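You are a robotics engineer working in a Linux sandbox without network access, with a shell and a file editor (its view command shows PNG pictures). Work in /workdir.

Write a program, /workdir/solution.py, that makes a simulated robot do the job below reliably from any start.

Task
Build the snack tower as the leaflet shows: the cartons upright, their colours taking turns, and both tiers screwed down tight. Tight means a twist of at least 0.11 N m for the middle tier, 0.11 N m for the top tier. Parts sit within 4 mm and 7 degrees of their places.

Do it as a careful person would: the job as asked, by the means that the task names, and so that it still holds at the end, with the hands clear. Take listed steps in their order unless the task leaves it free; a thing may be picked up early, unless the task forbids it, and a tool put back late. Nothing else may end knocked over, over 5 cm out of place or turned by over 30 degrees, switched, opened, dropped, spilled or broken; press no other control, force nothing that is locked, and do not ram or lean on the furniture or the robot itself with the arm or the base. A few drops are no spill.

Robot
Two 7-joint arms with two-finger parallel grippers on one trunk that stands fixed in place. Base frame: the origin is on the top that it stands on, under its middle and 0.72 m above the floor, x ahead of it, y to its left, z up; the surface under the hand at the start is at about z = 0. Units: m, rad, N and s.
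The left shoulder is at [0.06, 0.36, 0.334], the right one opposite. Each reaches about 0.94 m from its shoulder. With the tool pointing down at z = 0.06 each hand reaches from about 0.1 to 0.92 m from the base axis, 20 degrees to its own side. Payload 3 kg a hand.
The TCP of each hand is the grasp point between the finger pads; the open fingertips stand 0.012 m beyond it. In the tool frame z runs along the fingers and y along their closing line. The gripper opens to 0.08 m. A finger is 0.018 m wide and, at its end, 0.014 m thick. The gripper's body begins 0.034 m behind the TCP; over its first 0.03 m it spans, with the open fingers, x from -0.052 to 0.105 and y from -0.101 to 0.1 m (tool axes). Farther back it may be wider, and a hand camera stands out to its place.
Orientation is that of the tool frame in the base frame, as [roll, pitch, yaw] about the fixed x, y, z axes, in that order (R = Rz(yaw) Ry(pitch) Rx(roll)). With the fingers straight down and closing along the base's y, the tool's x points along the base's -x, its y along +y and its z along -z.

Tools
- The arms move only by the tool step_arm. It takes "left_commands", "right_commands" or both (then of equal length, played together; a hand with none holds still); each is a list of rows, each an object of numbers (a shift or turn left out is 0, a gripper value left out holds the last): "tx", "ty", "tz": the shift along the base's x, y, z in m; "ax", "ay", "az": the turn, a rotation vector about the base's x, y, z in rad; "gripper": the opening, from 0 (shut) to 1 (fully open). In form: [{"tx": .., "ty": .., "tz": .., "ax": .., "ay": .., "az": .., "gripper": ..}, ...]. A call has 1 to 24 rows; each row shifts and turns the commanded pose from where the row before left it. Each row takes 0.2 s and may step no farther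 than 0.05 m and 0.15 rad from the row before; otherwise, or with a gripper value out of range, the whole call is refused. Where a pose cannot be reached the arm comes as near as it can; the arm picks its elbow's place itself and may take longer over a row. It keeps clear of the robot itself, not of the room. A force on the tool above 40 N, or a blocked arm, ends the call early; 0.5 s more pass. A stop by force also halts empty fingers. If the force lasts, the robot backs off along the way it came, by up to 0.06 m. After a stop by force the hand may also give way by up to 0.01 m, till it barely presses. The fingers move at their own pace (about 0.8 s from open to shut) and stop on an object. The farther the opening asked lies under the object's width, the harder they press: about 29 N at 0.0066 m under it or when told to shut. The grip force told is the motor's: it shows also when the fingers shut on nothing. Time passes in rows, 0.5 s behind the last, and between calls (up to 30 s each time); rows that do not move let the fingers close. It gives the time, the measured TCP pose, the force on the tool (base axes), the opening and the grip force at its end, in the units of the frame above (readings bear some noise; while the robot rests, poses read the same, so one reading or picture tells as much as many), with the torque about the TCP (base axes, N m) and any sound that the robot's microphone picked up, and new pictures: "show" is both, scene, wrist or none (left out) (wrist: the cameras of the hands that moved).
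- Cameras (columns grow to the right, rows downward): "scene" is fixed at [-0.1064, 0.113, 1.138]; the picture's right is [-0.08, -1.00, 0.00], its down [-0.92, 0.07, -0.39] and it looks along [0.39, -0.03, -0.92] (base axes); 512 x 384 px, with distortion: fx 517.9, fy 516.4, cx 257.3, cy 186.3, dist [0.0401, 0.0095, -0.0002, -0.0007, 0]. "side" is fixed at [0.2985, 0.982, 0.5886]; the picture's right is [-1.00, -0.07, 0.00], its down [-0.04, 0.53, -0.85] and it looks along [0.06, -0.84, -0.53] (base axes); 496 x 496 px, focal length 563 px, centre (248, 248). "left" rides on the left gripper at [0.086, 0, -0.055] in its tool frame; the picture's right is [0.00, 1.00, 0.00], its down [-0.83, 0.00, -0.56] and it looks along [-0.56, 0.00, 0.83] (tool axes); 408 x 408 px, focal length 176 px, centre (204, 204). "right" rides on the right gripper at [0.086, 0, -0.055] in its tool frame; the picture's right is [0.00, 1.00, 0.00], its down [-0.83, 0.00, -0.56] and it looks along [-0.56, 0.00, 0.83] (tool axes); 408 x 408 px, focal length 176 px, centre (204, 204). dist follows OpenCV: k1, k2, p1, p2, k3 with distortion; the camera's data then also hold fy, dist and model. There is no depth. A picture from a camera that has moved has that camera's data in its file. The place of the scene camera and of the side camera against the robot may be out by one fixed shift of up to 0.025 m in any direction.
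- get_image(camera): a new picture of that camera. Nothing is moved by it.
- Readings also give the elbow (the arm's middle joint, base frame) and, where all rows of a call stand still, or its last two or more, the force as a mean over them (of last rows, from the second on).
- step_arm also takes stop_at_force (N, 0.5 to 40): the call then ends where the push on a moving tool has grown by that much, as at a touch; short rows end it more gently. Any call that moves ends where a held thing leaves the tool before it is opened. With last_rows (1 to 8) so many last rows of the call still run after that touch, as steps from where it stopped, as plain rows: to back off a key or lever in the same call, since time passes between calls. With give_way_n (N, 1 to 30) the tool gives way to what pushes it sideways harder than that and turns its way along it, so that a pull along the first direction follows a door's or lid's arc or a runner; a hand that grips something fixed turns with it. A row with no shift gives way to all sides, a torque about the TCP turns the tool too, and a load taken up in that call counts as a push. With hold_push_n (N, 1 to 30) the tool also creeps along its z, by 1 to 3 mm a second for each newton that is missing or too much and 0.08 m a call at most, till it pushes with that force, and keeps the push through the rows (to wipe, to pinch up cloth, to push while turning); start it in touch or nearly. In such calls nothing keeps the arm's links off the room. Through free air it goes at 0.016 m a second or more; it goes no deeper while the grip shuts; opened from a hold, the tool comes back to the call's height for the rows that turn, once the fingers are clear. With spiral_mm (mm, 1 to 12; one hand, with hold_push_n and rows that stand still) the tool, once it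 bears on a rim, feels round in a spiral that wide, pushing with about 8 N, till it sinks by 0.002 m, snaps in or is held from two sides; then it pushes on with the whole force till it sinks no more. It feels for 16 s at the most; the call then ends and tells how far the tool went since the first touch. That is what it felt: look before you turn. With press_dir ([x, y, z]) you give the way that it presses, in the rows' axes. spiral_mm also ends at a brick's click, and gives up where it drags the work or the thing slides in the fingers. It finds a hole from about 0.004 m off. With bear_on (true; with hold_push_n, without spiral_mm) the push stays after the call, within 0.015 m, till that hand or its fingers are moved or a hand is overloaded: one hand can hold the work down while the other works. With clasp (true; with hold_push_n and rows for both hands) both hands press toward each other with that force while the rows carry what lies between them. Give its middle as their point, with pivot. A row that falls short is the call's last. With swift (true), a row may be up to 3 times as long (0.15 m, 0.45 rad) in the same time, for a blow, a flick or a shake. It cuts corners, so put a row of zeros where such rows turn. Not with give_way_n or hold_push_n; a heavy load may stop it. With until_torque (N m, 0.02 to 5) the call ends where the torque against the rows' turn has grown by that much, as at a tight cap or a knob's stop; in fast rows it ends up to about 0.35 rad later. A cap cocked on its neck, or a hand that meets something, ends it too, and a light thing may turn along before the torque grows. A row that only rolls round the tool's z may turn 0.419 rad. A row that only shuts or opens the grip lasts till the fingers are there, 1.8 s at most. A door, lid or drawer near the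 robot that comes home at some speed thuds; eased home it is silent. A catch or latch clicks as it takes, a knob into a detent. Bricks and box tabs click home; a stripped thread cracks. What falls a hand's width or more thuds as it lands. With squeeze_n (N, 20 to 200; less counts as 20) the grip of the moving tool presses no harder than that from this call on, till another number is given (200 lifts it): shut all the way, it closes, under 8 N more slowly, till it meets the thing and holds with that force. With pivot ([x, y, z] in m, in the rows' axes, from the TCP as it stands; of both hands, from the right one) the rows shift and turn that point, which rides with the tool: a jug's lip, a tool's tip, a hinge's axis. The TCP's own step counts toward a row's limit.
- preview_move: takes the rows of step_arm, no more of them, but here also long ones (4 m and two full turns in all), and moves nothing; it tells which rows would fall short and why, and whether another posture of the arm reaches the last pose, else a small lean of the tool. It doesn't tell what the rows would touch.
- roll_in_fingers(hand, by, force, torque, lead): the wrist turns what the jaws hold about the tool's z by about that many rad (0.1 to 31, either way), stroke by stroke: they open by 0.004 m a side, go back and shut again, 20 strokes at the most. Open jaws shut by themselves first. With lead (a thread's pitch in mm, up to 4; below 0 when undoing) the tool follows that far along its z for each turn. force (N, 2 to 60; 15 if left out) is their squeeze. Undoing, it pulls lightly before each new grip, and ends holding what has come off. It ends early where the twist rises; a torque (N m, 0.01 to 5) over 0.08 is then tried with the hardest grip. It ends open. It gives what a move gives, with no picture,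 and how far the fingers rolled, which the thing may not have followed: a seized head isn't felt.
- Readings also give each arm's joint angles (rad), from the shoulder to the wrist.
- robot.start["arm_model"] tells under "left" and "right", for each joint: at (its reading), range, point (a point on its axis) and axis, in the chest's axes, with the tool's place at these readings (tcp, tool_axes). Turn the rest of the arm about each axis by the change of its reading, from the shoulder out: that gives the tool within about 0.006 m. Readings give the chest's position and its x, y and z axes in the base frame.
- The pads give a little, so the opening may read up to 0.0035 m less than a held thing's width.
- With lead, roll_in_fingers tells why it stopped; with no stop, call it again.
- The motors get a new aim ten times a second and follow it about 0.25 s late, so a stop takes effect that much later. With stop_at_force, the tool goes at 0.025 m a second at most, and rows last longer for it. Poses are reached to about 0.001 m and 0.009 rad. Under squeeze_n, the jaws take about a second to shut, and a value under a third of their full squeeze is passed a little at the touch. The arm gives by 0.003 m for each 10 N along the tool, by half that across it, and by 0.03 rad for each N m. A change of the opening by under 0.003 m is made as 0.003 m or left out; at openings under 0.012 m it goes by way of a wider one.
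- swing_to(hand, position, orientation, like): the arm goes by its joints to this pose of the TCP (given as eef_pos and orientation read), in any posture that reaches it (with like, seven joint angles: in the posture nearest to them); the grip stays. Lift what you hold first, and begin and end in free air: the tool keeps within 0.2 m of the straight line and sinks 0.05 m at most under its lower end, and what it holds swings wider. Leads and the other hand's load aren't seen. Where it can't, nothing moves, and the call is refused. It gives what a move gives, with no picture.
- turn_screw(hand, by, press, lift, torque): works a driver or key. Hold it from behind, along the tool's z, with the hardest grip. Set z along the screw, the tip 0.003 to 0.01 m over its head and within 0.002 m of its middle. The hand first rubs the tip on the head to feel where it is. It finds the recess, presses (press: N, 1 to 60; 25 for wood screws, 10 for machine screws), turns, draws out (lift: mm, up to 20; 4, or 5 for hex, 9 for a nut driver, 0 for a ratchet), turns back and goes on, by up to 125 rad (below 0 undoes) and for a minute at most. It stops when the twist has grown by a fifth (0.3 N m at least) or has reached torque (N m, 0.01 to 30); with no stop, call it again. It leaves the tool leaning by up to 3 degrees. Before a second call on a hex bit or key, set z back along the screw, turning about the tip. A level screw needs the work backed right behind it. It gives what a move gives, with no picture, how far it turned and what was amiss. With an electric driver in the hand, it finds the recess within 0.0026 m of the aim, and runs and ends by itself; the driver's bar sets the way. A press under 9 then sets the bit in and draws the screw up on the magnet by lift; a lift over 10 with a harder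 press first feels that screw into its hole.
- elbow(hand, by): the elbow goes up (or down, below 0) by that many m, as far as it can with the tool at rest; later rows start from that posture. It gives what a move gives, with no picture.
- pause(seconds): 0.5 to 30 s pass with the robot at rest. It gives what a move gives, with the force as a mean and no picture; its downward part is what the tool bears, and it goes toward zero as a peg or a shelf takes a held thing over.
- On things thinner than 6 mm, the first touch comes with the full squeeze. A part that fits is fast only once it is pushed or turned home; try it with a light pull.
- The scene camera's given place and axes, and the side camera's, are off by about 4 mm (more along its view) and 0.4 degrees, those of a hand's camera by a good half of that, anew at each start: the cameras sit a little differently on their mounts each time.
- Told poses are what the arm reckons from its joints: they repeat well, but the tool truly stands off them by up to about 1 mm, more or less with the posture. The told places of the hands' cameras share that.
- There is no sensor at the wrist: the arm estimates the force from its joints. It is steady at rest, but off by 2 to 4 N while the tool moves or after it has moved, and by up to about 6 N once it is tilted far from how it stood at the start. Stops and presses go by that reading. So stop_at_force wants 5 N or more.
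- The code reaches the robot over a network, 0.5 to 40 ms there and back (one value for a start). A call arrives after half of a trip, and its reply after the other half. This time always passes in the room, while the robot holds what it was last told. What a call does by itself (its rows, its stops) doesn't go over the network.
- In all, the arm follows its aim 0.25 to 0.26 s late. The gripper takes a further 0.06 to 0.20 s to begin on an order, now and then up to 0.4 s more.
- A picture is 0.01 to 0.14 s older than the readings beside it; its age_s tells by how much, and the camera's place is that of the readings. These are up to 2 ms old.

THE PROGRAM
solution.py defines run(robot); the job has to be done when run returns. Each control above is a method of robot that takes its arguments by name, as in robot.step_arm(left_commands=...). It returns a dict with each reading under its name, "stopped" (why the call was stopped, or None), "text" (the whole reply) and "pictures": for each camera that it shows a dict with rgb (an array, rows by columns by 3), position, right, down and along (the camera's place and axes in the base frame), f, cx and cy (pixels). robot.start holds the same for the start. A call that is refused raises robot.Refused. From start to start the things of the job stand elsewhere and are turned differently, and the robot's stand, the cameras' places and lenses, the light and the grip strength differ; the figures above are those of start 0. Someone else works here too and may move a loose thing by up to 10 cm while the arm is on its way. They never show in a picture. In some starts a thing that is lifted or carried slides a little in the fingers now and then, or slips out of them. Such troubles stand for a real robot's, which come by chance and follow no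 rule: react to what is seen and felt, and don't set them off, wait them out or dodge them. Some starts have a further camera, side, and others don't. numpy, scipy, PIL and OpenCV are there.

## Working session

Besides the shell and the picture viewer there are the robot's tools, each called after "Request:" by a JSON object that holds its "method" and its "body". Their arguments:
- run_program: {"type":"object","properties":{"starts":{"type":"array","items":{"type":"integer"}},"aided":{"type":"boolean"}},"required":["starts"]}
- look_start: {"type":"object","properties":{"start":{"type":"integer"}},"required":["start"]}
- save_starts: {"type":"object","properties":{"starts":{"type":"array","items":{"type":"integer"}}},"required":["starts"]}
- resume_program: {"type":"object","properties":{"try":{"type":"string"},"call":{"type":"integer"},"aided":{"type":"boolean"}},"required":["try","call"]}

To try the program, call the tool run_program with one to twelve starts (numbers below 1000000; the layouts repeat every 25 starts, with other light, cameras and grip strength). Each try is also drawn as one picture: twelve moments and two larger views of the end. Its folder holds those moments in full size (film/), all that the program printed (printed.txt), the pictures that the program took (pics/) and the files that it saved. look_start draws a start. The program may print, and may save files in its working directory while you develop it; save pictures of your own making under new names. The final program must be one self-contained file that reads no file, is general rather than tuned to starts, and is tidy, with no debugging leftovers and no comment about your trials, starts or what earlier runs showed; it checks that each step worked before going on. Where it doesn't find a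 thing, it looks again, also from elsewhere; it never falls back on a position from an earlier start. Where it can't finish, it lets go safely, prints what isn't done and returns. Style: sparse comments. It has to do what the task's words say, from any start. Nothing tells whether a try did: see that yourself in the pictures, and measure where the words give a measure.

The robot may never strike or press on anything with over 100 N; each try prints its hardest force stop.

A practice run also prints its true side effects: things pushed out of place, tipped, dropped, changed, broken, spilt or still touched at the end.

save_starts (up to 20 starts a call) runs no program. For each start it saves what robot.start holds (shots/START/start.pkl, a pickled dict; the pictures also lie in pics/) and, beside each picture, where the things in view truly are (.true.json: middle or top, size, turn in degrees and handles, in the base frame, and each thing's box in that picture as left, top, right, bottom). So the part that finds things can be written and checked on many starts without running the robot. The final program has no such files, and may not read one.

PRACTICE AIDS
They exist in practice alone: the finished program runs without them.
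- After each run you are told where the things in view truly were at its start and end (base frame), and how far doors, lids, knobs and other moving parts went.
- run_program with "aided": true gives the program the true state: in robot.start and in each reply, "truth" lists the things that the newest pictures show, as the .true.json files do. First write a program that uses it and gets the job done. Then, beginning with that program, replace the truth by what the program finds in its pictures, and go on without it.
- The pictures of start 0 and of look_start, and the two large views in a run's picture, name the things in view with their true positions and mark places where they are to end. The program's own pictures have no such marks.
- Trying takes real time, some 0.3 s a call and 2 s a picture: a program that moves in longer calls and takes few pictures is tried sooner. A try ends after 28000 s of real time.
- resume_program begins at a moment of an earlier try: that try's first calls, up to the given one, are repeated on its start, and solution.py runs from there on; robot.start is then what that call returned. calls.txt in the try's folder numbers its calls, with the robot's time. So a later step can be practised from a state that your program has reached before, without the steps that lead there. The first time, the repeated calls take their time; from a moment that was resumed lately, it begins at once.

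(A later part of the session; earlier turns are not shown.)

```bash
cd /workdir && cat src/s6_plan.py src/s5_arm.py
```

```text
# ---------------------------------------------------------------- grasps

# The tool's pose in a thing's frame, the width between the pads, and how poor a hold it is.
GRASP = np.dtype([('T', float, (4, 4)), ('width', float), ('cost', float)])
FROM_PAD = DOWN @ at(z=-0.003)
PAD_POINTS = np.stack(mesh(np.linspace(-0.0075, 0.0075, 6), [0], np.linspace(-0.0045, 0.0105, 6)), 1)


def grasp_rows(kind, T, width, cost):
    rows = np.zeros(len(T), GRASP)
    rows['T'], rows['width'], rows['cost'] = T, width, cost
    rows = rows[rows['cost'] < 4]
    return rows[clearance(moved(hand_solids(width)[6:], rows['T']), SHAPES[kind].solids) > 0.007]


def carton_grasps(kind):
    found = []
    for frame in (np.eye(4), rz(np.pi / 2), rx(np.pi / 2), rx(-np.pi / 2)):
        half = np.abs(CARTONS[kind] @ axes(frame)) / 2
        if half[1] > 0.03:
            continue
        spots = [h - np.array([0.011, 0.006] if h > 0.015 else [0.006, 0.002]) for h in half[::2]]
        x, z, pitch = mesh(*[np.r_[0, s, -s] for s in spots], np.arange(-180, 180, 10) * DEG)
        local = at(x, 0, z) @ ry(pitch) @ FROM_PAD
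        bearing = np.clip((half - np.abs(apply(local, PAD_POINTS))).min(2) / 0.003 + 0.5, 0, 1).mean(1)
        T = frame @ local
        found.append(grasp_rows(kind, T, 2 * half[1], 2 * (1 - bearing) + 9 * (bearing < 0.5) + 15 * np.abs(x)))
    return np.concatenate(found)


def post_grasps(kind, width, heights):
    z, pitch = mesh(heights, np.arange(-50, 51, 10) * DEG)
    return grasp_rows(kind, at(z=z) @ ry(pitch) @ FROM_PAD, width, np.abs(pitch) + 50 * (z - heights[0]))


def hoop_grasps():
    yaw, pitch, flip = mesh(np.arange(-150, 151, 15) * DEG, np.arange(-30, 31, 15) * DEG, [0, np.pi])
    T = rz(yaw) @ at(0, HOOP_RADIUS, 0.014) @ ry(pitch) @ rz(flip) @ FROM_PAD
    return grasp_rows('hoop', T, 0.002, 4 * np.abs(pitch) + 1.5 * np.abs(np.cos(3 * yaw)) + 0.5 * np.abs(np.sin(yaw)))


def dipped(T, tool, hoop, angle):
    """A pose turned about its own origin so that the hoop's side away from the tool goes down."""
    return nudged(T, np.r_[0, 0, 0, angle * unit(cross(hoop[:3, 2], pos(hoop - tool)))])


def lollipop_grasps(T):
    yaw, pitch, high = mesh(np.arange(0, 360, 5) * DEG, np.arange(-60, 61, 10) * DEG, [0.003, 0.0055])
    rise = 0.009 * (np.cos(pitch) + np.abs(np.sin(pitch))) - HEAD + high
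    G = inv(T) @ at(*pos(T)) @ at(z=rise) @ rz(yaw) @ ry(pitch) @ FROM_PAD
    skew = np.abs(G[:, 2, 1])
    return grasp_rows('lollipop', G, 2 * HEAD, 5 * skew ** 2 + 9 * (skew > 0.48) + (rise / 0.0055) ** 2)


def pusher_poses(thing, way, ground):
    """Shut fingers behind a thing, in the form of grasps."""
    leans = np.array([0, 20, -20, 40, -40]) * DEG
    yaw, pitch, roll, high, behind = mesh(np.arange(4) * np.pi / 2, leans, leans, [0.004, 0.0115], [0.014, 0.02, 0.028])
    T = at(*pos(thing.T)) @ way @ at(-extent(thing.solids[:1], way[None, None, :3, 0])[0, 0] - behind)
    T = T @ rz(yaw) @ ry(pitch) @ rx(roll) @ DOWN @ at(z=-0.008)
    corners = np.stack(mesh([-0.009, 0.009], [-0.0145, 0.0145], [0.012]), 1)
    T = raised(T, ground + high - apply(T, corners)[..., 2].min(1))
    touching = clearance(moved(hand_solids(0)[:6], T), thing.solids) < 0.003
    cost = 30 * behind + 60 * high + 0.5 * (np.abs(pitch) + np.abs(roll)) + 9 * touching
    return grasp_rows(thing.kind, inv(thing.T) @ T, -2 * PUSH_PLAY[0], cost)


PUSH_PLAY = (0.004,)
GRASPS = {kind: carton_grasps(kind) for kind in CARTONS}
GRASPS.update(middle=post_grasps('middle', 0.03, [0.051]), top=post_grasps('top', 0.04, [0.023, 0.028]), hoop=hoop_grasps())


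def alike(kind, poses):
    """Poses together with all those in which the thing looks the same."""
    count = {'hoop': 1, 'middle': 12, 'top': 12, 'lollipop': 24}.get(kind, 2)
    return (poses[..., None, :, :] @ around(count)).reshape(-1, 4, 4)


# ---------------------------------------------------------------- planning

HOVER = 0.09
# The hoop goes out of round in a squeeze, so it is carried canted in a gap between the pads.
HOOP_GAP, CANT = 0.0036, 9 * DEG
SHUT_HAND = join(hand_solids(0)[:6], grown(hand_solids(0)[6:], 0.003))


def hand_at(T, width):
    """The hand's solids, with some room to spare round its body, for poses and openings."""
    solids = moved(SHUT_HAND, T)
    spread = (T[..., :3, 1] * np.asarray(width)[..., None] / 2)[..., None, :]
    solids['T'][..., :3, :3, 3] += spread
    solids['T'][..., 3:6, :3, 3] -= spread
    return solids


def room_solids(left_edge):
    return join(block((-1, 1), (-1.5, 1.5), (-0.2, 0)), block((0.705, 1), (-1.5, 1.5), (0, 1.5)), POLE,
                block((-1, 1), (left_edge + 0.015, 1.5), (0, 0.1)), block((-1, 1), (-1.5, left_edge - TABLE_WIDTH), (0, 1.5)))


class Space:
    """What one arm has to keep clear of."""

    def __init__(self, hand, solids, other_q=PARKED):
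        self.hand = hand
        self.solids = join(solids, FOOT[OTHER[hand]], grown(arm_solids(OTHER[hand], other_q[None], SHUT_HAND)[0], 0.02))

    def room(self, q, carried, limit=0.02):
        arm = arm_solids(self.hand, q, carried)
        arm['grow'][:, :len(LINK_BALLS)] += 0.006
        return np.minimum(clearance(arm[:, 8:], self.solids, limit),
                          clearance(arm[:, FIRST_FOREARM_BALL:], FOOT[self.hand], limit))

    def line(self, q, goal, carried):
        """The posture after a straight move to a pose, if the arm can make it without a touch."""
        path = follow(self.hand, q, goal)
        return path[-1] if path is not None and self.room(path[1:], carried, 0.002).min() > 0.0005 else None

    def swings(self, a, b, carried, least):
        q = np.linspace(a, b, int(np.abs((b - a) * [1, 1, 1, 1, 0.5, 0.5, 0.3]).max() / 0.04) + 3)
        return self.room(q[1:-1], carried, least + 0.001).min() >= least

    def hover(self, q, carried):
        """A posture above this one that a single swing joins to it, or None."""
        T = tool_at(self.hand, q)
        for goal in (raised(T, HOVER), raised(T, HOVER / 3) @ at(z=-HOVER)):
            above = eased(self.hand, q, goal)
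            if self.swings(q, above, carried, 0.002) and self.room(above[None], carried)[0] > 0.008:
                return above
        return None

    def route(self, start, end, carried):
        """Postures to swing through from one to another, or None."""
        least = min(0.02, self.room(np.array([start, end]), carried, 0.03).min() - 0.003)
        if self.swings(start, end, carried, least):
            return [end]
        vias = [[eased(self.hand, q, raised(tool_at(self.hand, q), by)) for by in (0.06, 0.14, 0.24)]
                + [np.r_[q[0], READY[1:6], q[6]], np.r_[q[0], PARKED[1:4], q[4:]]] for q in (start, (start + end) / 2, end)]
        ways = [[start] + [q for q in way if q is not None] + [end] for way in itertools.product(*[[None] + v for v in vias])]
        ways.sort(key=lambda way: (np.abs(np.diff(way, axis=0)).max(1) + 0.5).sum() + 4 * tool_at(self.hand, np.array(way))[:, 2, 3].max())
        for margin in (least, min(least, 0.004)):
            known = {}
            for way in ways:
                for a, b in zip(way, way[1:]):
                    if (id(a), id(b)) not in known:
                        known[id(a), id(b)] = self.swings(a, b, carried, margin)
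                    if not known[id(a), id(b)]:
                        break
                else:
                    return way[1:]
        return None


class Visit:
    """A hand at a thing: the thing's pose, the grasp, the play beside each pad and the arm's postures."""

    def __init__(self, hand, kind, T, grasp, play):
        self.hand, self.kind, self.T, self.grasp, self.opening = hand, kind, T, grasp, grasp['width'] + 2 * play
        self.tool, self.load = T @ grasp['T'], moved(SHAPES[kind].solids, inv(grasp['T']))
        self.lift = 0.04 if kind == 'lollipop' and lean(T) < 0.3 else 0.026 + 0.15 * lean(T) * (kind == 'hoop')
        backs = np.arange(0.015, 0.051, 0.005)
        free = clearance(moved(block((-0.01, 0.01), (-0.03, 0.03), (-0.03, 0.012)), at(z=-backs)), self.load) > 0.004
        self.back = at(z=-backs[free.argmax() if free.any() else -1])
        self.q = self.empty_hover = self.laden_hover = self.cost = None

    def reach(self, space):
        """Looks for a posture from which the arm can leave, both with the thing and without."""
        T, fingers = self.tool, hand_at(np.eye(4), self.opening)
        options = postures(self.hand, T)[:30]
        options = options[space.room(options, fingers[6:], 0.003) > 0.001] if len(options) else options
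        for _ in range(3):
            if not len(options):
                break
            self.q, options = options[0], options[np.abs(options - options[0]).max(1) > 0.4]
            ends = space.line(self.q, T @ self.back, fingers), space.line(self.q, raised(T, self.lift), fingers)
            if self.kind == 'hoop':
                ends += space.line(self.q, dipped(raised(T, 0.01), T, self.T, -CANT), hand_at(np.eye(4), 0)[6:]),
            if all(end is not None for end in ends):
                self.empty_hover, self.laden_hover = space.hover(ends[0], fingers), space.hover(ends[1], join(fingers, self.load))
                if self.empty_hover is not None and self.laden_hover is not None:
                    return True
        return False


class Station:
    """The costs of holding a thing at some poses, by hand, pose and grasp; checked only as far as needed."""

    def __init__(self, kind, grasps, poses, solids, plays, costs, mishaps):
        self.kind, self.grasps, self.poses, self.plays = kind, grasps, poses, plays
        self.solids = join(solids, *FOOT.values())
        self.spaces = [Space(hand, solids) for hand in HANDS]
        along = apply(placed(poses, 0), grasps['T'][:, :3, 2])
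        tilt = np.arccos(np.clip(-along[..., 2], -1, 1))
        wrist = apply(poses, pos(grasps['T'])) - FLANGE[2, 3] * along
        reach = np.array([norm(wrist - pos(SHOULDER[hand])) for hand in HANDS])
        self.cost = 0.6 * tilt ** 2 + 6 * (reach - 0.48) ** 2 + 8 * np.maximum(0.32 - reach, 0) + costs
        for hand, tool in mishaps:
            away = norm(wrist - pos(tool @ inv(FLANGE))) + norm(apply(poses, pos(grasps['T'] @ MOUNT)) - pos(tool @ MOUNT))
            self.cost[HANDS.index(hand)] += np.exp(-(away / 0.1) ** 2)
        self.cost[(tilt > 95 * DEG) | (reach < 0.16) | (reach > 0.79)] = np.inf
        self.play, self.visits = np.zeros(tilt.shape), {}
        self.best = self.cost.min(1)

    def fit_hand(self, p, g):
        tools, width = self.poses[p] @ self.grasps['T'][g], self.grasps['width'][g]
        room = np.zeros((len(self.plays), len(p)))
        for k, play in enumerate(self.plays):
            wanted = room[k - 1] >= self.plays[k - 1] if k else np.ones(len(p), bool)
            room[k, wanted] = clearance(hand_at(tools[wanted], width[wanted] + 2 * play), self.solids, min(play, 0.005))
        self.play[p, g], room = np.array(self.plays)[room.argmax(0)], room.max(0)
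        self.cost[:, p, g] += np.where(room < 0.0008, np.inf, 2 * (np.maximum(0.004 - room, 0) / 0.003) ** 2)
        self.best[:, np.unique(g)] = self.cost[:, :, np.unique(g)].min(1)

    def fit_arm(self, h, p, g):
        visit = self.visits[h, p, g] = Visit(HANDS[h], self.kind, self.poses[p], self.grasps[g], self.play[p, g])
        self.cost[h, p, g] += max(awkwardness(visit.q) - 1, 0) if visit.reach(self.spaces[h]) else np.inf
        visit.cost, self.best[h, g] = self.cost[h, p, g], self.cost[h, :, g].min()

    def settled(self, h, g, elsewhere):
        """Checks the most promising visit with this hand and grasp a step further; gives it once it has passed."""
        p = self.cost[h, :, g].argmin()
        if not self.play[p, g]:
            near = np.union1d(np.argsort((self.best + elsewhere).min(0))[:300], [g])
            total = np.where(self.play[:, near] > 0, np.inf, (self.cost[:, :, near] + elsewhere[:, None, near]).min(0))
            total[p, near == g] = -1
            order = np.argsort(total, axis=None)[:min(300, np.isfinite(total).sum())]
            self.fit_hand(order // len(near), near[order % len(near)])
            return None
        if (h, p, g) not in self.visits:
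            self.fit_arm(h, p, g)
        return self.visits[h, p, g] if np.isfinite(self.cost[h, p, g]) else None

    def ban(self, T):
        self.cost[:, (np.abs(self.poses[:, :3, 2:] - T[:3, 2:]) < 0.001).all((1, 2))] = np.inf
        self.best = self.cost.min(1)


class InHand:
    """Stands in for the station of a thing that is held already, and for the visit there."""
    cost = 0.0

    def __init__(self, hand, grasps):
        self.grasps, self.best = grasps, np.where(np.array(HANDS)[:, None] == hand, np.zeros(len(grasps)), np.inf)

    def settled(self, *_):
        return self


Move = namedtuple('Move', 'thing start end cost purpose', defaults=['aside'])


def best_move(thing, source, target, most=np.inf):
    """The cheapest pair of visits that takes a thing from one station to another."""
    move = None
    for count in range(1000):
        total = source.best + target.best + source.grasps['cost']
        h, g = np.unravel_index(total.argmin(), total.shape)
        if not total[h, g] < (move.cost - 0.01 * count if move else most):
            break
        start = source.settled(h, g, target.best + source.grasps['cost'])
        end = start and target.settled(h, g, source.best + source.grasps['cost'])
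        if end and (cost := start.cost + end.cost + source.grasps['cost'][g]) < (move.cost if move else most):
            move = Move(thing, start, end, cost)
    return move


def best_outlook(solids, carried, points, weights, views):
    """A hand and posture whose camera shows most of some weighted points, from sides not yet taken."""
    def shown(cameras):
        local = apply(inv(cameras), points)
        x, y, z = np.moveaxis(local, -1, 0)
        return (np.abs(x) < z) & (-z < y) & (y < 0.2 * z) & (norm(local) < 0.38)

    earlier = [(unit(pos(view.T) - points), shown(view.T)) for view in views]
    weights = weights * 0.4 ** sum(seen for _, seen in earlier)
    centre = points[(np.exp(-(norm(points[:, None] - points) / 0.12) ** 2) @ weights * weights).argmax()]
    yaw, tilt = mesh(np.arange(0, 360, 45) * DEG, np.array([-15, 10, 35]) * DEG)
    options = []
    for eye in centre + np.vstack([0.24 * UP, 0.21 * UP + 0.13 * around(8)[:, :3, 0], 0.19 * UP + 0.21 * around(8)[:, :3, 0]]):
        enter, leave = ray_spans(eye, points - eye, solids)
        gains = weights * ~((enter < leave) & (leave > 0) & (enter < 0.8)).any(1)
        for direction, seen in earlier:
            gains = gains * np.where(seen, np.clip(norm(unit(eye - points) - direction) / 0.6, 0, 1), 1)
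        tools = at(*eye) @ rz(yaw) @ ry(tilt) @ DOWN @ at(*-pos(MOUNT))
        gains = shown(tools @ MOUNT) @ (gains / norm(points - eye)) * np.cos(tilt)
        options += [(gain * liking, hand, T) for gain, T in zip(gains, tools) for hand, liking in zip(carried, (1, 0.6))]
    spaces = {hand: Space(hand, solids) for hand in carried}
    for _, hand, T in sorted(options, key=lambda option: -option[0]):
        q = postures(hand, T)[:1]
        if len(q) and awkwardness(q[0]) < 1.2 and spaces[hand].room(q, carried[hand], 0.04)[0] > 0.03:
            return hand, q[0]
    return None


# ---------------------------------------------------------------- arm kinematics

HANDS = ('left', 'right')
OTHER = {'left': 'right', 'right': 'left'}
SHOULDER = {'left': at(0.06, 0.36, 0.334), 'right': at(0.06, -0.36, 0.334)}
SENSE = {'left': np.array([-1, 1, -1, 1, -1, 1, -1]), 'right': np.ones(7)}
LOWEST = np.array([-2.862, -1.728, -2.862, 0.105, -2.862, -0.576, -3.648])
HIGHEST = np.array([2.862, 1.728, 2.862, 3.037, 2.862, 3.124, 2.077])
UPPER_ARM, FOREARM, WRIST, FLANGE = at(0.0825, 0, 0.316), at(-0.0825, 0, 0.384), at(-0.088), at(z=0.207)
LINK_BALLS = np.array([
    (0, 0, -0.01, -0.11, 0.06), (0, 0, -0.045, -0.055, 0.06), (0, 0, -0.075, 0, 0.06), (0, 0, -0.02, 0, 0.06),
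    (1, 0, 0.03, 0, 0.06), (1, 0, 0.075, 0, 0.06), (1, 0, 0.045, 0.055, 0.06), (1, 0, 0.01, 0.115, 0.06),
    (1, 0, 0, 0.17, 0.06), (2, 0, 0, 0.22, 0.058), (2, 0.02, 0.01, 0.27, 0.058), (2, 0.0825, 0.058, 0.316, 0.058),
    (3, 0, 0, 0, 0.06), (3, 0, -0.058, 0, 0.06), (3, -0.0625, -0.01, 0.049, 0.06), (3, -0.0825, 0, 0.094, 0.06),
    (4, 0, 0, -0.22, 0.06), (4, 0, 0.04, -0.17, 0.055), (4, 0, 0.08, -0.12, 0.04), (4, 0, 0.09, -0.065, 0.04),
    (4, 0, 0.075, 0, 0.058), (5, 0, 0.01, 0, 0.06), (5, -0.044, 0, 0, 0.058), (5, -0.088, 0, -0.035, 0.056),
    (5, -0.088, 0, 0.02, 0.052)])
FIRST_FOREARM_BALL = 16
POLE = join(drum(0.05, 0, 1.0), block((0, 0.09), (-0.025, 0.025), (0, 0.2)), block((-0.1, 0.07), (-0.15, 0.15), (0.75, 1)))
FOOT = {hand: moved(join(block((-0.154, 0.03), (-0.095, 0.095), (0, 0.03)), drum(0.071, 0, 0.39),
                         grown(drum(0.053, 0, 0.144, T=at(0.012)), 0.044)), T @ at(z=-0.334))
        for hand, T in SHOULDER.items()}
PARKED, READY = np.array([0, -0.65, 0, 1.85, 0, 1.6, 0]), np.array([0, -0.4, 0, 2.35, 0, 1.2, 0])


def link_frames(hand, q):
    """The frames of the seven links and of the tool, for rows of joint angles."""
    T, frames = SHOULDER[hand], []
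    for k, angle in enumerate((q * SENSE[hand]).T):
        T = T @ {3: UPPER_ARM, 4: FOREARM, 6: WRIST}.get(k, np.eye(4)) @ turn(2 - k % 2, angle)
        frames.append(T)
    return np.stack(frames + [T @ FLANGE], -3)


def tool_at(hand, q):
    return link_frames(hand, q)[..., 7, :, :]


def arm_solids(hand, q, carried=join()):
    frames = link_frames(hand, q)
    balls = np.zeros((len(q), len(LINK_BALLS)), SOLID)
    balls['T'] = frames[:, LINK_BALLS[:, 0].astype(int)] @ at(*LINK_BALLS[:, 1:4].T)
    balls['grow'] = LINK_BALLS[:, 4]
    return join(balls, moved(carried, frames[:, 7]))


def joint_margin(q):
    return np.minimum(q - LOWEST, HIGHEST - q).min(-1)


def awkwardness(q):
    crowded = np.maximum(0.45 - np.minimum(q - LOWEST, HIGHEST - q), 0)
    return (5 * dot(crowded, crowded) + 0.5 * q[..., 2] ** 2 + 0.1 * q[..., 0] ** 2 + 0.12 * q[..., 4] ** 2
            + 3 * np.maximum(1.1 - q[..., 3], 0) ** 2)


def postures(hand, T):
    """Joint angles that put the tool at a pose, the least awkward first."""
    q7 = np.arange(LOWEST[6] + 0.12, HIGHEST[6] - 0.12, 0.06) * SENSE[hand][6]
    wrist = inv(SHOULDER[hand]) @ T @ inv(FLANGE) @ rz(-q7) @ inv(WRIST)
    upper, fore = pos(UPPER_ARM), pos(FOREARM)
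    with np.errstate(invalid='ignore'):
        bend = np.arccos((norm(pos(wrist)) ** 2 - upper @ upper - fore @ fore) / (2 * norm(upper) * norm(fore)))
        q4 = bend + np.arccos(unit(upper) @ unit(fore))
        u, v = -(upper @ axes(ry(q4))) - fore, pos(inv(wrist))
        q6 = np.arctan2(-v[:, 0], v[:, 2]) + np.arccos(u[:, 2] / np.hypot(v[:, 0], v[:, 2])) * [[1], [-1]]
        q5 = np.arctan2(0, u[:, 0]) - np.arctan2(v[:, 1], np.cos(q6) * v[:, 0] + np.sin(q6) * v[:, 2])
        R = wrist @ ry(-q6) @ rz(-q5) @ ry(-q4)
        side = np.array([1, -1])[:, None, None]
        q = np.stack(np.broadcast_arrays(np.arctan2(side * R[..., 1, 2], side * R[..., 0, 2]), side * lean(R),
                                         np.arctan2(side * R[..., 2, 1], -side * R[..., 2, 0]), q4,
                                         (q5 + np.pi) % (2 * np.pi) - np.pi, (q6 + 2) % (2 * np.pi) - 2, q7), -1)
        q = q.reshape(-1, 7) * SENSE[hand]
        q = q[(joint_margin(q) > 0.12) & (q[:, 3] > 0.65) & (np.abs(q[:, 2]) < 1.6)]
    return q[np.argsort(awkwardness(q))]


def jacobian(hand, q, aim):
    frames = link_frames(hand, q)
    spin = frames[np.arange(7), :3, 2 - np.arange(7) % 2] * SENSE[hand][:, None]
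    return np.hstack([cross(spin, pos(frames[7]) - pos(frames[:7])), spin]), offset(aim, frames[7])


def follow(hand, q, goal, step=0.02):
    """The postures along a straight move of the tool by the least joint motion, or None."""
    T = tool_at(hand, q)
    way = offset(goal, T)
    count = int(max(norm(way[:3]) / step, norm(way[3:]) / 0.2)) + 1
    path = [q]
    for k in range(count):
        aim = nudged(T, way * (k + 1) / count)
        for _ in range(2 if k < count - 1 else 3):
            J, error = jacobian(hand, q, aim)
            q = q + J @ np.linalg.solve(J.T @ J + 1e-6 * np.eye(6), error)
        cramped = joint_margin(q) < min(0.09, joint_margin(path[0]) - 0.01) or q[3] < 0.6
        if cramped or norm(error) > 0.01 or np.abs(q - path[-1]).max() > 0.35:
            return None
        path.append(q)


def eased(hand, start, goal):
    """A posture near another that brings the tool close to a pose, leaning it where the joints ask for that."""
    q, weight = start, 1 / np.array([0.01, 0.01, 0.005, 0.1, 0.1, 0.1]) ** 2
    for _ in range(8):
        J, error = jacobian(hand, q, goal)
        back = np.clip(q, LOWEST + 0.2, HIGHEST - 0.2) - q
        step = np.linalg.solve(J * weight @ J.T + np.diag(4 + 600 * (back != 0)), J * weight @ error + 4 * (start - q) + 600 * back)
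        q = np.clip(q + step / max(1, np.abs(step).max() / 0.3), LOWEST + 0.1, HIGHEST - 0.1)
        if np.abs(step).max() < 0.02:
            break
    return q
```

```bash
cd /workdir && cat src/s2_models.py src/s3_vision.py
```

```text
# ---------------------------------------------------------------- shapes

# A sample of a crease between faces a and b, or of a round side of that radius about the tangent.
EDGE = np.dtype([('p', float, 3), ('tangent', float, 3), ('radius', float), ('a', float, 3), ('b', float, 3),
                 ('owner', int)])


def sphere_points(n):
    z = (np.arange(n) + 0.5) / n * 2 - 1
    angle = np.arange(n) * 2.399963
    return np.stack([np.sqrt(1 - z * z) * np.cos(angle), np.sqrt(1 - z * z) * np.sin(angle), z], 1)


def edge_samples(solids, step):
    found = []

    def add(p, tangent, radius=0.0, a=(0, 0, 0), b=(0, 0, 0)):
        e = np.zeros(len(p), EDGE)
        R = axes(s['T']).T
        e['p'], e['tangent'], e['a'], e['b'] = apply(s['T'], p), tangent @ R, a @ R, b @ R
        e['radius'], e['owner'] = radius, owner
        found.append(e)

    def spread(half):
        n = int(2 * half / step + 0.3)
        return ((np.arange(n) + 1) / (n + 1) * 2 - 1)[:, None] * half

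    eye = np.eye(3)
    for owner, s in enumerate(solids):
        half = s['half']
        if not s['paint']:
            continue
        if not half.any():
            add(np.zeros((48, 3)), sphere_points(48), s['grow'])
        elif s['round']:
            ring = rz(np.linspace(0, 2 * np.pi, max(12, int(6 * half[0] / step + 0.3)), endpoint=False))
            out, along = ring[:, :3, 0], ring[:, :3, 1]
            for sign in (-1, 1):
                add(out * half[0] + sign * half[2] * UP, along, a=out, b=sign * UP)
                add(spread(half[2]) * UP, sign * UP, half[0])
        else:
            for i, u, v in itertools.product(range(3), (-1, 1), (-1, 1)):
                a, b = u * eye[(i + 1) % 3], v * eye[(i + 2) % 3]
                add(spread(half[i]) * eye[i] + (a + b) * half, eye[i], a=a, b=b)
    return np.concatenate(found)


class Shape:
    def __init__(self, *solids, step=0.003):
        self.solids = join(*solids)
        self.edges = edge_samples(self.solids, step)
        self.radius = norm(self.edges['p']).max() + self.solids['grow'].max()


def around(n):
    return rz(np.arange(n) * 2 * np.pi / n)


def hand_solids(width):
    finger = join(block((-0.009, 0.009), (0, 0.0145), (-0.006, 0.012)),
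                  box(at(0, 0.0155, -0.015) @ rx(0.62), (0.021, 0.011, 0.022)),
                  block((-0.0105, 0.0105), (0.003, 0.0265), (-0.036, -0.022)))
    return join(moved(finger, at(y=width / 2)), moved(finger, rz(np.pi) @ at(y=width / 2)),
                block((-0.021, 0.021), (-0.102, 0.102), (-0.11, -0.034)),
                block((-0.053, 0.075), (-0.018, 0.018), (-0.1, -0.047)),
                block((0.068, 0.106), (-0.022, 0.022), (-0.09, -0.046)),
                block((-0.025, 0.025), (-0.095, 0.095), (-0.145, -0.11)),
                drum(0.05, -0.16, -0.09))


def finger_shape(width, frame):
    lines = np.array([[8.7, 13.5, 9.9, 8.8, 10.0, 10.0], [8.9, 14.4, -4.2, 8.9, 14.3, 8.1],
                      [8.9, 9.0, 8.1, 9.0, 9.3, -3.9], [7.0, 8.2, -5.5, -7.2, 8.6, -5.3],
                      [10.3, 24.5, -21.5, 8.8, 16.6, -7.0], [10.1, 24.9, -32.2, 10.2, 25.1, -23.4],
                      [-9.1, 8.7, -6.9, -10.9, 15.8, -19.1]]).reshape(-1, 2, 3) / 1000 + (0, width / 2, 0)
    lines = apply(frame, np.concatenate([lines[:, ::-1], lines * (1, -1, 1)]))
    shape = Shape(ball((0, 0, -1), 0.001, 'white'))
    shape.edges = np.zeros(len(lines) * 7, EDGE)
    shape.edges['p'] = np.linspace(lines[:, 0], lines[:, 1], 7, axis=1).reshape(-1, 3)
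    shape.edges['tangent'] = np.repeat(unit(lines[:, 1] - lines[:, 0]), 7, 0)
    return shape


def hoop_shape():
    shape = Shape(drum(HOOP_RADIUS + 0.0013, 0, HOOP_HEIGHT, 'purple'), step=0.006)
    outer = shape.edges[shape.edges['radius'] == 0]
    inner = outer.copy()
    inner['p'] -= 0.0026 * outer['a']
    inner['a'] *= -1
    shape.edges = np.concatenate([outer, inner])
    shape.edges['owner'] = np.round(np.arctan2(shape.edges['p'][:, 1], shape.edges['p'][:, 0]) / (15 * DEG)) % 24
    shape.solids = join(box(around(24) @ at(HOOP_RADIUS - 0.0003, 0, HOOP_HEIGHT / 2), (0.002, 0.021, HOOP_HEIGHT), 'purple'),
                        block((-0.024, 0.024), (-0.095, -0.080), (0, HOOP_HEIGHT), 'purple'))
    return shape


def squashed(shape, grasp, share):
    """A soft shape pressed to a share of its size along the closing line of a grasp."""
    out, press = copy.deepcopy(shape), grasp @ np.diag([1, share, 1, 1]) @ inv(grasp)
    out.edges['p'], out.solids['T'][:, :3, 3] = apply(press, shape.edges['p']), apply(press, pos(shape.solids['T']))
    return out


BIG, SMALL = np.array([0.048, 0.022, 0.088]), np.array([0.038, 0.017, 0.056])
CARTONS = {'red': BIG, 'teal': BIG, 'pink': SMALL, 'yellow': SMALL}
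BASE_POCKETS = around(6) @ at(0, 0.061, 0.020)
MIDDLE_POCKETS = around(4) @ at(0, 0.048, 0.0045)
POCKET_DEPTH, HOLE_DEPTH = 0.012, 0.020
BASE_SEAT, MIDDLE_SEAT, SCREW = 0.112, 0.066, 0.012
HOLES = around(3) @ at(0, 0.0135, 0.035)
HOOP_RADIUS, HOOP_HEIGHT = 0.080, 0.022
HEAD, STICK = 0.0107, 0.0655
BOARD = 0.008

SHAPES = {name: Shape(box(at(), size, name)) for name, size in CARTONS.items()}
SHAPES['base'] = Shape(drum(0.097, 0.001, 0.018, 'yellow'), drum(0.093, 0, 0.020),
                       box(BASE_POCKETS @ at(z=0.0055), (0.0548, 0.0283, 0.011), 'brown'),
                       drum(0.016, 0.020, BASE_SEAT, 'beige'), drum(0.004, BASE_SEAT, BASE_SEAT + SCREW))
SHAPES['middle'] = Shape(drum(0.072, 0.0035, 0.0045, 'beige'), drum(0.066, 0, 0.004),
                         box(MIDDLE_POCKETS @ at(z=0.0059), (0.0451, 0.024, 0.0118), 'brown'),
                         drum(0.0147, 0.0045, 0.065, 'beige'), drum(0.004, 0.065, MIDDLE_SEAT + SCREW))
SHAPES['top'] = Shape(drum(0.056, 0.0035, 0.0045, 'beige'), drum(0.050, 0, 0.004), drum(0.020, 0.0045, 0.035, 'beige'),
                      drum(0.0023, -0.0014, -0.0013, 'brown', HOLES))
SHAPES['lollipop'] = Shape(ball((0, 0, 0), HEAD, 'orange'), drum(0.0072, -0.014, -0.004), drum(0.0045, -0.024, -0.014),
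                           drum(0.0018, 0.0012 - STICK, -0.022, 'white'), step=0.002)
SHAPES['holder'] = Shape(box(at(z=0.01), (0.0237, 0.14, 0.02), 'plain'),
                         drum(0.0026, 0.0186, 0.0187, 'brown', at(y=np.array([-0.057, 0, 0.057]))))
SHAPES['hoop'] = hoop_shape()
SHAPES['carton board'] = Shape(box(at(z=BOARD / 2), (0.22, 0.29, BOARD), 'wood'), step=0.012)
SHAPES['parts board'] = Shape(box(at(z=BOARD / 2), (0.30, 0.33, BOARD), 'wood'), step=0.012)
SHAPES['side table'] = Shape(block((-0.2, 0.2), (0, 0.5), (-0.001, 0), 'wood'), step=0.012)
SHAPES['side table'].edges = SHAPES['side table'].edges[SHAPES['side table'].edges['p'][:, 1] < 0.001]
SHAPES['leaflet'] = Shape(block((0, 0.02), (-0.21, 0.21), (-0.001, 0), 'paper'),
                          box(ry(-60 * DEG) @ at(0.15, 0, -0.001), (0.30, 0.42, 0.002), 'paper'), step=0.01)
TABLE_WIDTH = 1.218


# ---------------------------------------------------------------- measuring in pictures

# Weights on log red, green and blue whose sum is higher on a paint than beside it.
TONES = {'red': (2.4, -2.0, -0.4), 'teal': (-2.4, 1.6, 0.8), 'pink': (1.2, -3.6, 2.4), 'yellow': (0, 2.6, -2.4),
         'purple': (0, -3.0, 3.0), 'orange': (3.2, -2.4, -0.8), 'brown': (0, -3.0, 0), 'beige': (-0.4, 0, 3.6),
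         'white': (0, 0, 2.6), 'wood': (4.0, 0, -3.0), 'paper': (1.5, 1.5, 0), 'plain': (0, 0, 0)}
BODY_ROW = 342
MOUNT = at(0.0856, 0, -0.0546) @ ry(-34.22 * DEG) @ rz(np.pi / 2)


def lookup(image, pixels):
    flat = pixels.reshape(-1, 2).astype(np.float32)
    padded = np.resize(flat, (-(-len(flat) // 512), 512, 2))
    values = cv2.remap(image, padded, None, cv2.INTER_LINEAR, borderMode=cv2.BORDER_CONSTANT)
    return values.reshape((-1,) + image.shape[2:])[:len(flat)].reshape(pixels.shape[:-1] + image.shape[2:])


class View:
    """A hand camera's picture, with what of the robot stood in its way."""

    def __init__(self, picture, blockers, skew=np.eye(4)):
        rgb = np.asarray(picture['rgb'], np.float32)
        pale = (np.ptp(rgb, axis=2) < 0.16 * rgb.max(2)) & (rgb.max(2) < 245)
        cast = rgb[pale].mean(0) if pale.sum() > 300 else np.ones(3, np.float32)
        self.rgb = rgb * np.clip(cast.mean() / cast, 0.95, 1.05)
        told = at(*picture['position'])
        told[:3, :3] = Rotation.from_matrix(np.array([picture[k] for k in ('right', 'down', 'along')]).T).as_matrix()
        self.T, self.tool = told @ skew, told @ inv(MOUNT)
        self.f, self.centre = picture['f'], np.array([picture['cx'], picture['cy']]) - 0.5
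        self.blockers, self.last_row = blockers, BODY_ROW

    def project(self, points):
        local = (points - pos(self.T)) @ axes(self.T)
        depth = np.maximum(local[..., 2], 1e-4)
        return local[..., :2] * (self.f / depth)[..., None] + self.centre, depth

    def shows(self, pixels, margin=3):
        return ((pixels > margin) & (pixels < np.array([self.rgb.shape[1] - 1, self.last_row]) - margin)).all(-1)


def open_edges(view, shape, T, others, most=160):
    """The edge samples of a posed shape that a view shows."""
    e, R, eye = shape.edges, axes(T).T, pos(view.T)
    p = apply(T, e['p'])
    facing_a, facing_b = dot(e['a'] @ R, unit(p - eye)), dot(e['b'] @ R, unit(p - eye))
    inner = (facing_a < -0.12) & (facing_b < -0.12)
    index = np.flatnonzero((inner | (facing_a * facing_b <= 0)) & view.shows(view.project(p)[0]))
    index = index[np.linspace(0, len(index) - 1, min(len(index), most)).astype(int)]
    e, p, inner = e[index], p[index], inner[index]
    tangent = e['tangent'] @ R
    ray = p - eye - tangent * dot(p - eye, tangent)[:, None]
    normal = unit(cross(tangent, ray))
    normal[dot(normal, (e['a'] + e['b']) @ R) < 0] *= -1
    k = np.minimum(e['radius'] / np.maximum(norm(ray), 1e-6), 1)[:, None]
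    normal = normal * np.sqrt(1 - k * k) - k * unit(ray)
    p = p + normal * e['radius'][:, None]
    pixel, depth = view.project(p)

    sight = unit(pos(T) - eye)
    others = join(others, view.blockers)
    others = others[norm(cross(pos(others['T']) - eye, sight)) < norm(others['half']) + others['grow'] + shape.radius]
    solids = join(moved(shape.solids, T), others)
    enter, leave = ray_spans(eye, p + normal * 0.0002 - eye, solids)
    hit = (enter < leave) & (leave > 0)
    hit[np.arange(len(e)), e['owner']] = False
    paint = shape.solids['paint'][e['owner']]
    behind = np.where(hit, enter, 9).argmin(1)
    alike = hit.any(1) & (solids['paint'][behind] == paint)
    clear = ~(hit & (enter < 1 - 0.002 / depth[:, None])).any(1) & view.shows(pixel) & (k[:, 0] < 0.9)
    flat = (normal @ axes(view.T))[:, :2]
    found = dict(index=index, p=p, normal=normal, pixel=pixel, across=unit(flat), paint=paint, rim=~inner,
                 plain=inner | alike | (paint == 'plain'), gain=view.f / depth / np.maximum(norm(flat), 1e-6))
    return {name: value[clear] for name, value in found.items()}


def match_edges(view, e, window):
    """How many pixels outward of each sample the picture's edge lies, and how clear it is."""
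    if not len(e['p']):
        return np.zeros(0), np.zeros(0)
    steps = np.arange(-np.ceil(window) - 2, np.ceil(window) + 2.1, 0.5)
    line = e['pixel'][:, None] + steps[:, None] * e['across'][:, None]
    beside = (e['across'][:, ::-1] * (0.7, -0.7))[:, None]
    strip = np.clip(np.stack([line - beside, line, line + beside]), 0, view.rgb.shape[1] - 1)
    rgb = lookup(view.rgb, strip).mean(0)
    logs = np.log(rgb + 10)
    jump = logs[:, :-6] - logs[:, 6:]
    slope = norm(rgb[:, 2:-4] - rgb[:, 4:-2])
    tone = np.array([TONES[paint] for paint in e['paint']])
    strength = np.tanh(np.where(e['plain'][:, None], 2.0 * norm(jump), dot(jump, tone[:, None])))
    before, here, after = slope[:, :-2], slope[:, 1:-1], slope[:, 2:]
    steps, strength = steps[4:-4], strength[:, 1:-1] * ((here >= before) & (here > after))
    strength = strength * (here > 0.7 * ndimage.maximum_filter1d(here * (strength > 0.2), 7, axis=1))
    best = np.arange(len(rgb)), (strength * np.exp(-0.5 * (steps / window) ** 2)).argmax(1)
    bend = np.minimum(before[best] - 2 * here[best] + after[best], -1e-6)
    shift = steps[best[1]] + 0.25 * np.clip((before[best] - after[best]) / bend, -1, 1)
    return shift, np.clip((strength[best] - 0.15) / 0.45, 0, 1)


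def spread_of(shift, spin):
    return np.diag(1 / np.concatenate([np.broadcast_to(shift, 3), np.broadcast_to(spin, 3)]) ** 2)


LOOSE = spread_of(0.02, 0.4)


def fit_pose(shape, T, views, others, windows=(4, 2.5, 1.5), prior=None, weight=LOOSE):
    """Moves a pose till the shape's edges lie on those in the views; also gives the share that do."""
    prior = T if prior is None else prior
    quality, n = 0.0, 6 + len(views)
    # One more unknown for each view: how much blur and shade swell the outline.
    stiffness = np.eye(n) / 0.2 ** 2
    stiffness[:6, :6] = weight
    for window in windows:
        rows = [(np.zeros((0, n)), [], [], [], [])]
        for view, column in zip(views, np.eye(len(views))):
            e = open_edges(view, shape, T, others, most=max(90, 420 // len(views)))
            shift, clear = match_edges(view, e, window)
            J = e['gain'][:, None] * np.hstack([e['normal'], cross(e['p'] - pos(T), e['normal'])])
            trust = clear * np.where(e['plain'], 0.5, 1) * min(1, 50 / max(len(shift), 1)) / 0.5 ** 2
            rows.append((np.hstack([J, np.outer(e['rim'], column)]), shift, trust, clear, np.where(e['plain'], 0.25, 1)))
        J, shift, trust, clear, share = (np.concatenate(column) for column in zip(*rows))
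        if len(shift) < 8:
            return T, 0.0
        pull, step = np.r_[offset(prior, T), np.zeros(len(views))], np.zeros(n)
        for scale in window * np.array([1.0, 0.6, 0.45, 0.35, 0.35]):
            w = trust / (1 + ((shift - J @ step) / scale) ** 2) ** 1.5
            step = np.linalg.solve(J.T @ (J * w[:, None]) + stiffness, J.T @ (w * shift) + stiffness @ pull)
        T = nudged(T, step[:6])
        quality = float((share * clear * np.exp(-0.5 * ((shift - J @ step) / 0.8) ** 2)).sum() / (share.sum() + 4))
    return T, quality


def camera_skew(pictures, width):
    """How a hand camera sits off its told place, from where it sees its own fingers."""
    views = [View(picture, join()) for picture in pictures]
    for view in views:
        view.T, view.last_row = MOUNT, view.rgb.shape[0]
    fingers = finger_shape(width, inv(MOUNT))
    e = open_edges(views[0], fingers, MOUNT, join())
    shifts = np.stack(mesh(*[np.arange(-0.009, 0.0091, 0.001)] * 3), 1)
    pixels = views[0].project(e['p'] + shifts[:, None])[0]
    tone = np.log(np.median([view.rgb[..., 2] for view in views], 0) + 10)
    steps = np.tanh(2 * (lookup(tone, pixels - 1.5 * e['across']) - lookup(tone, pixels + 1.5 * e['across'])))
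    T = at(*shifts[steps.sum(1).argmax()]) @ MOUNT
    T, quality = fit_pose(fingers, T, views, join(), (2.5, 1.5, 1), MOUNT, spread_of(0.003, 0.0012))
    return inv(T) @ MOUNT if quality > 0.3 else np.eye(4)


def camera_twist(things, views):
    """The turn of a hand camera about its TCP, which the fingers can't show, that makes its views agree."""
    H, g = np.eye(3) / 0.004 ** 2, np.zeros(3)
    for thing in things:
        others = join(*[other.solids for other in things if other is not thing])
        A, b = np.zeros((9, 9)), np.zeros(9)
        for view in views:
            e = open_edges(view, thing.shape, thing.T, others, 60)
            shift, clear = match_edges(view, e, 2)
            twist = -cross(e['p'] - pos(view.tool), e['normal']) @ axes(view.tool)
            J = e['gain'][:, None] * np.hstack([e['normal'], cross(e['p'] - pos(thing.T), e['normal']), twist])
            w = 2 * clear / (1 + shift ** 2) ** 1.5
            A, b = A + J.T @ (J * w[:, None]), b + J.T @ (w * shift)
        K = A[6:, :6] @ inv(A[:6, :6] + LOOSE)
        H, g = H + A[6:, 6:] - K @ A[:6, 6:], g + b[6:] - K @ b[:6]
    return nudged(np.eye(4), np.r_[0, 0, 0, np.linalg.solve(H, g)])
```

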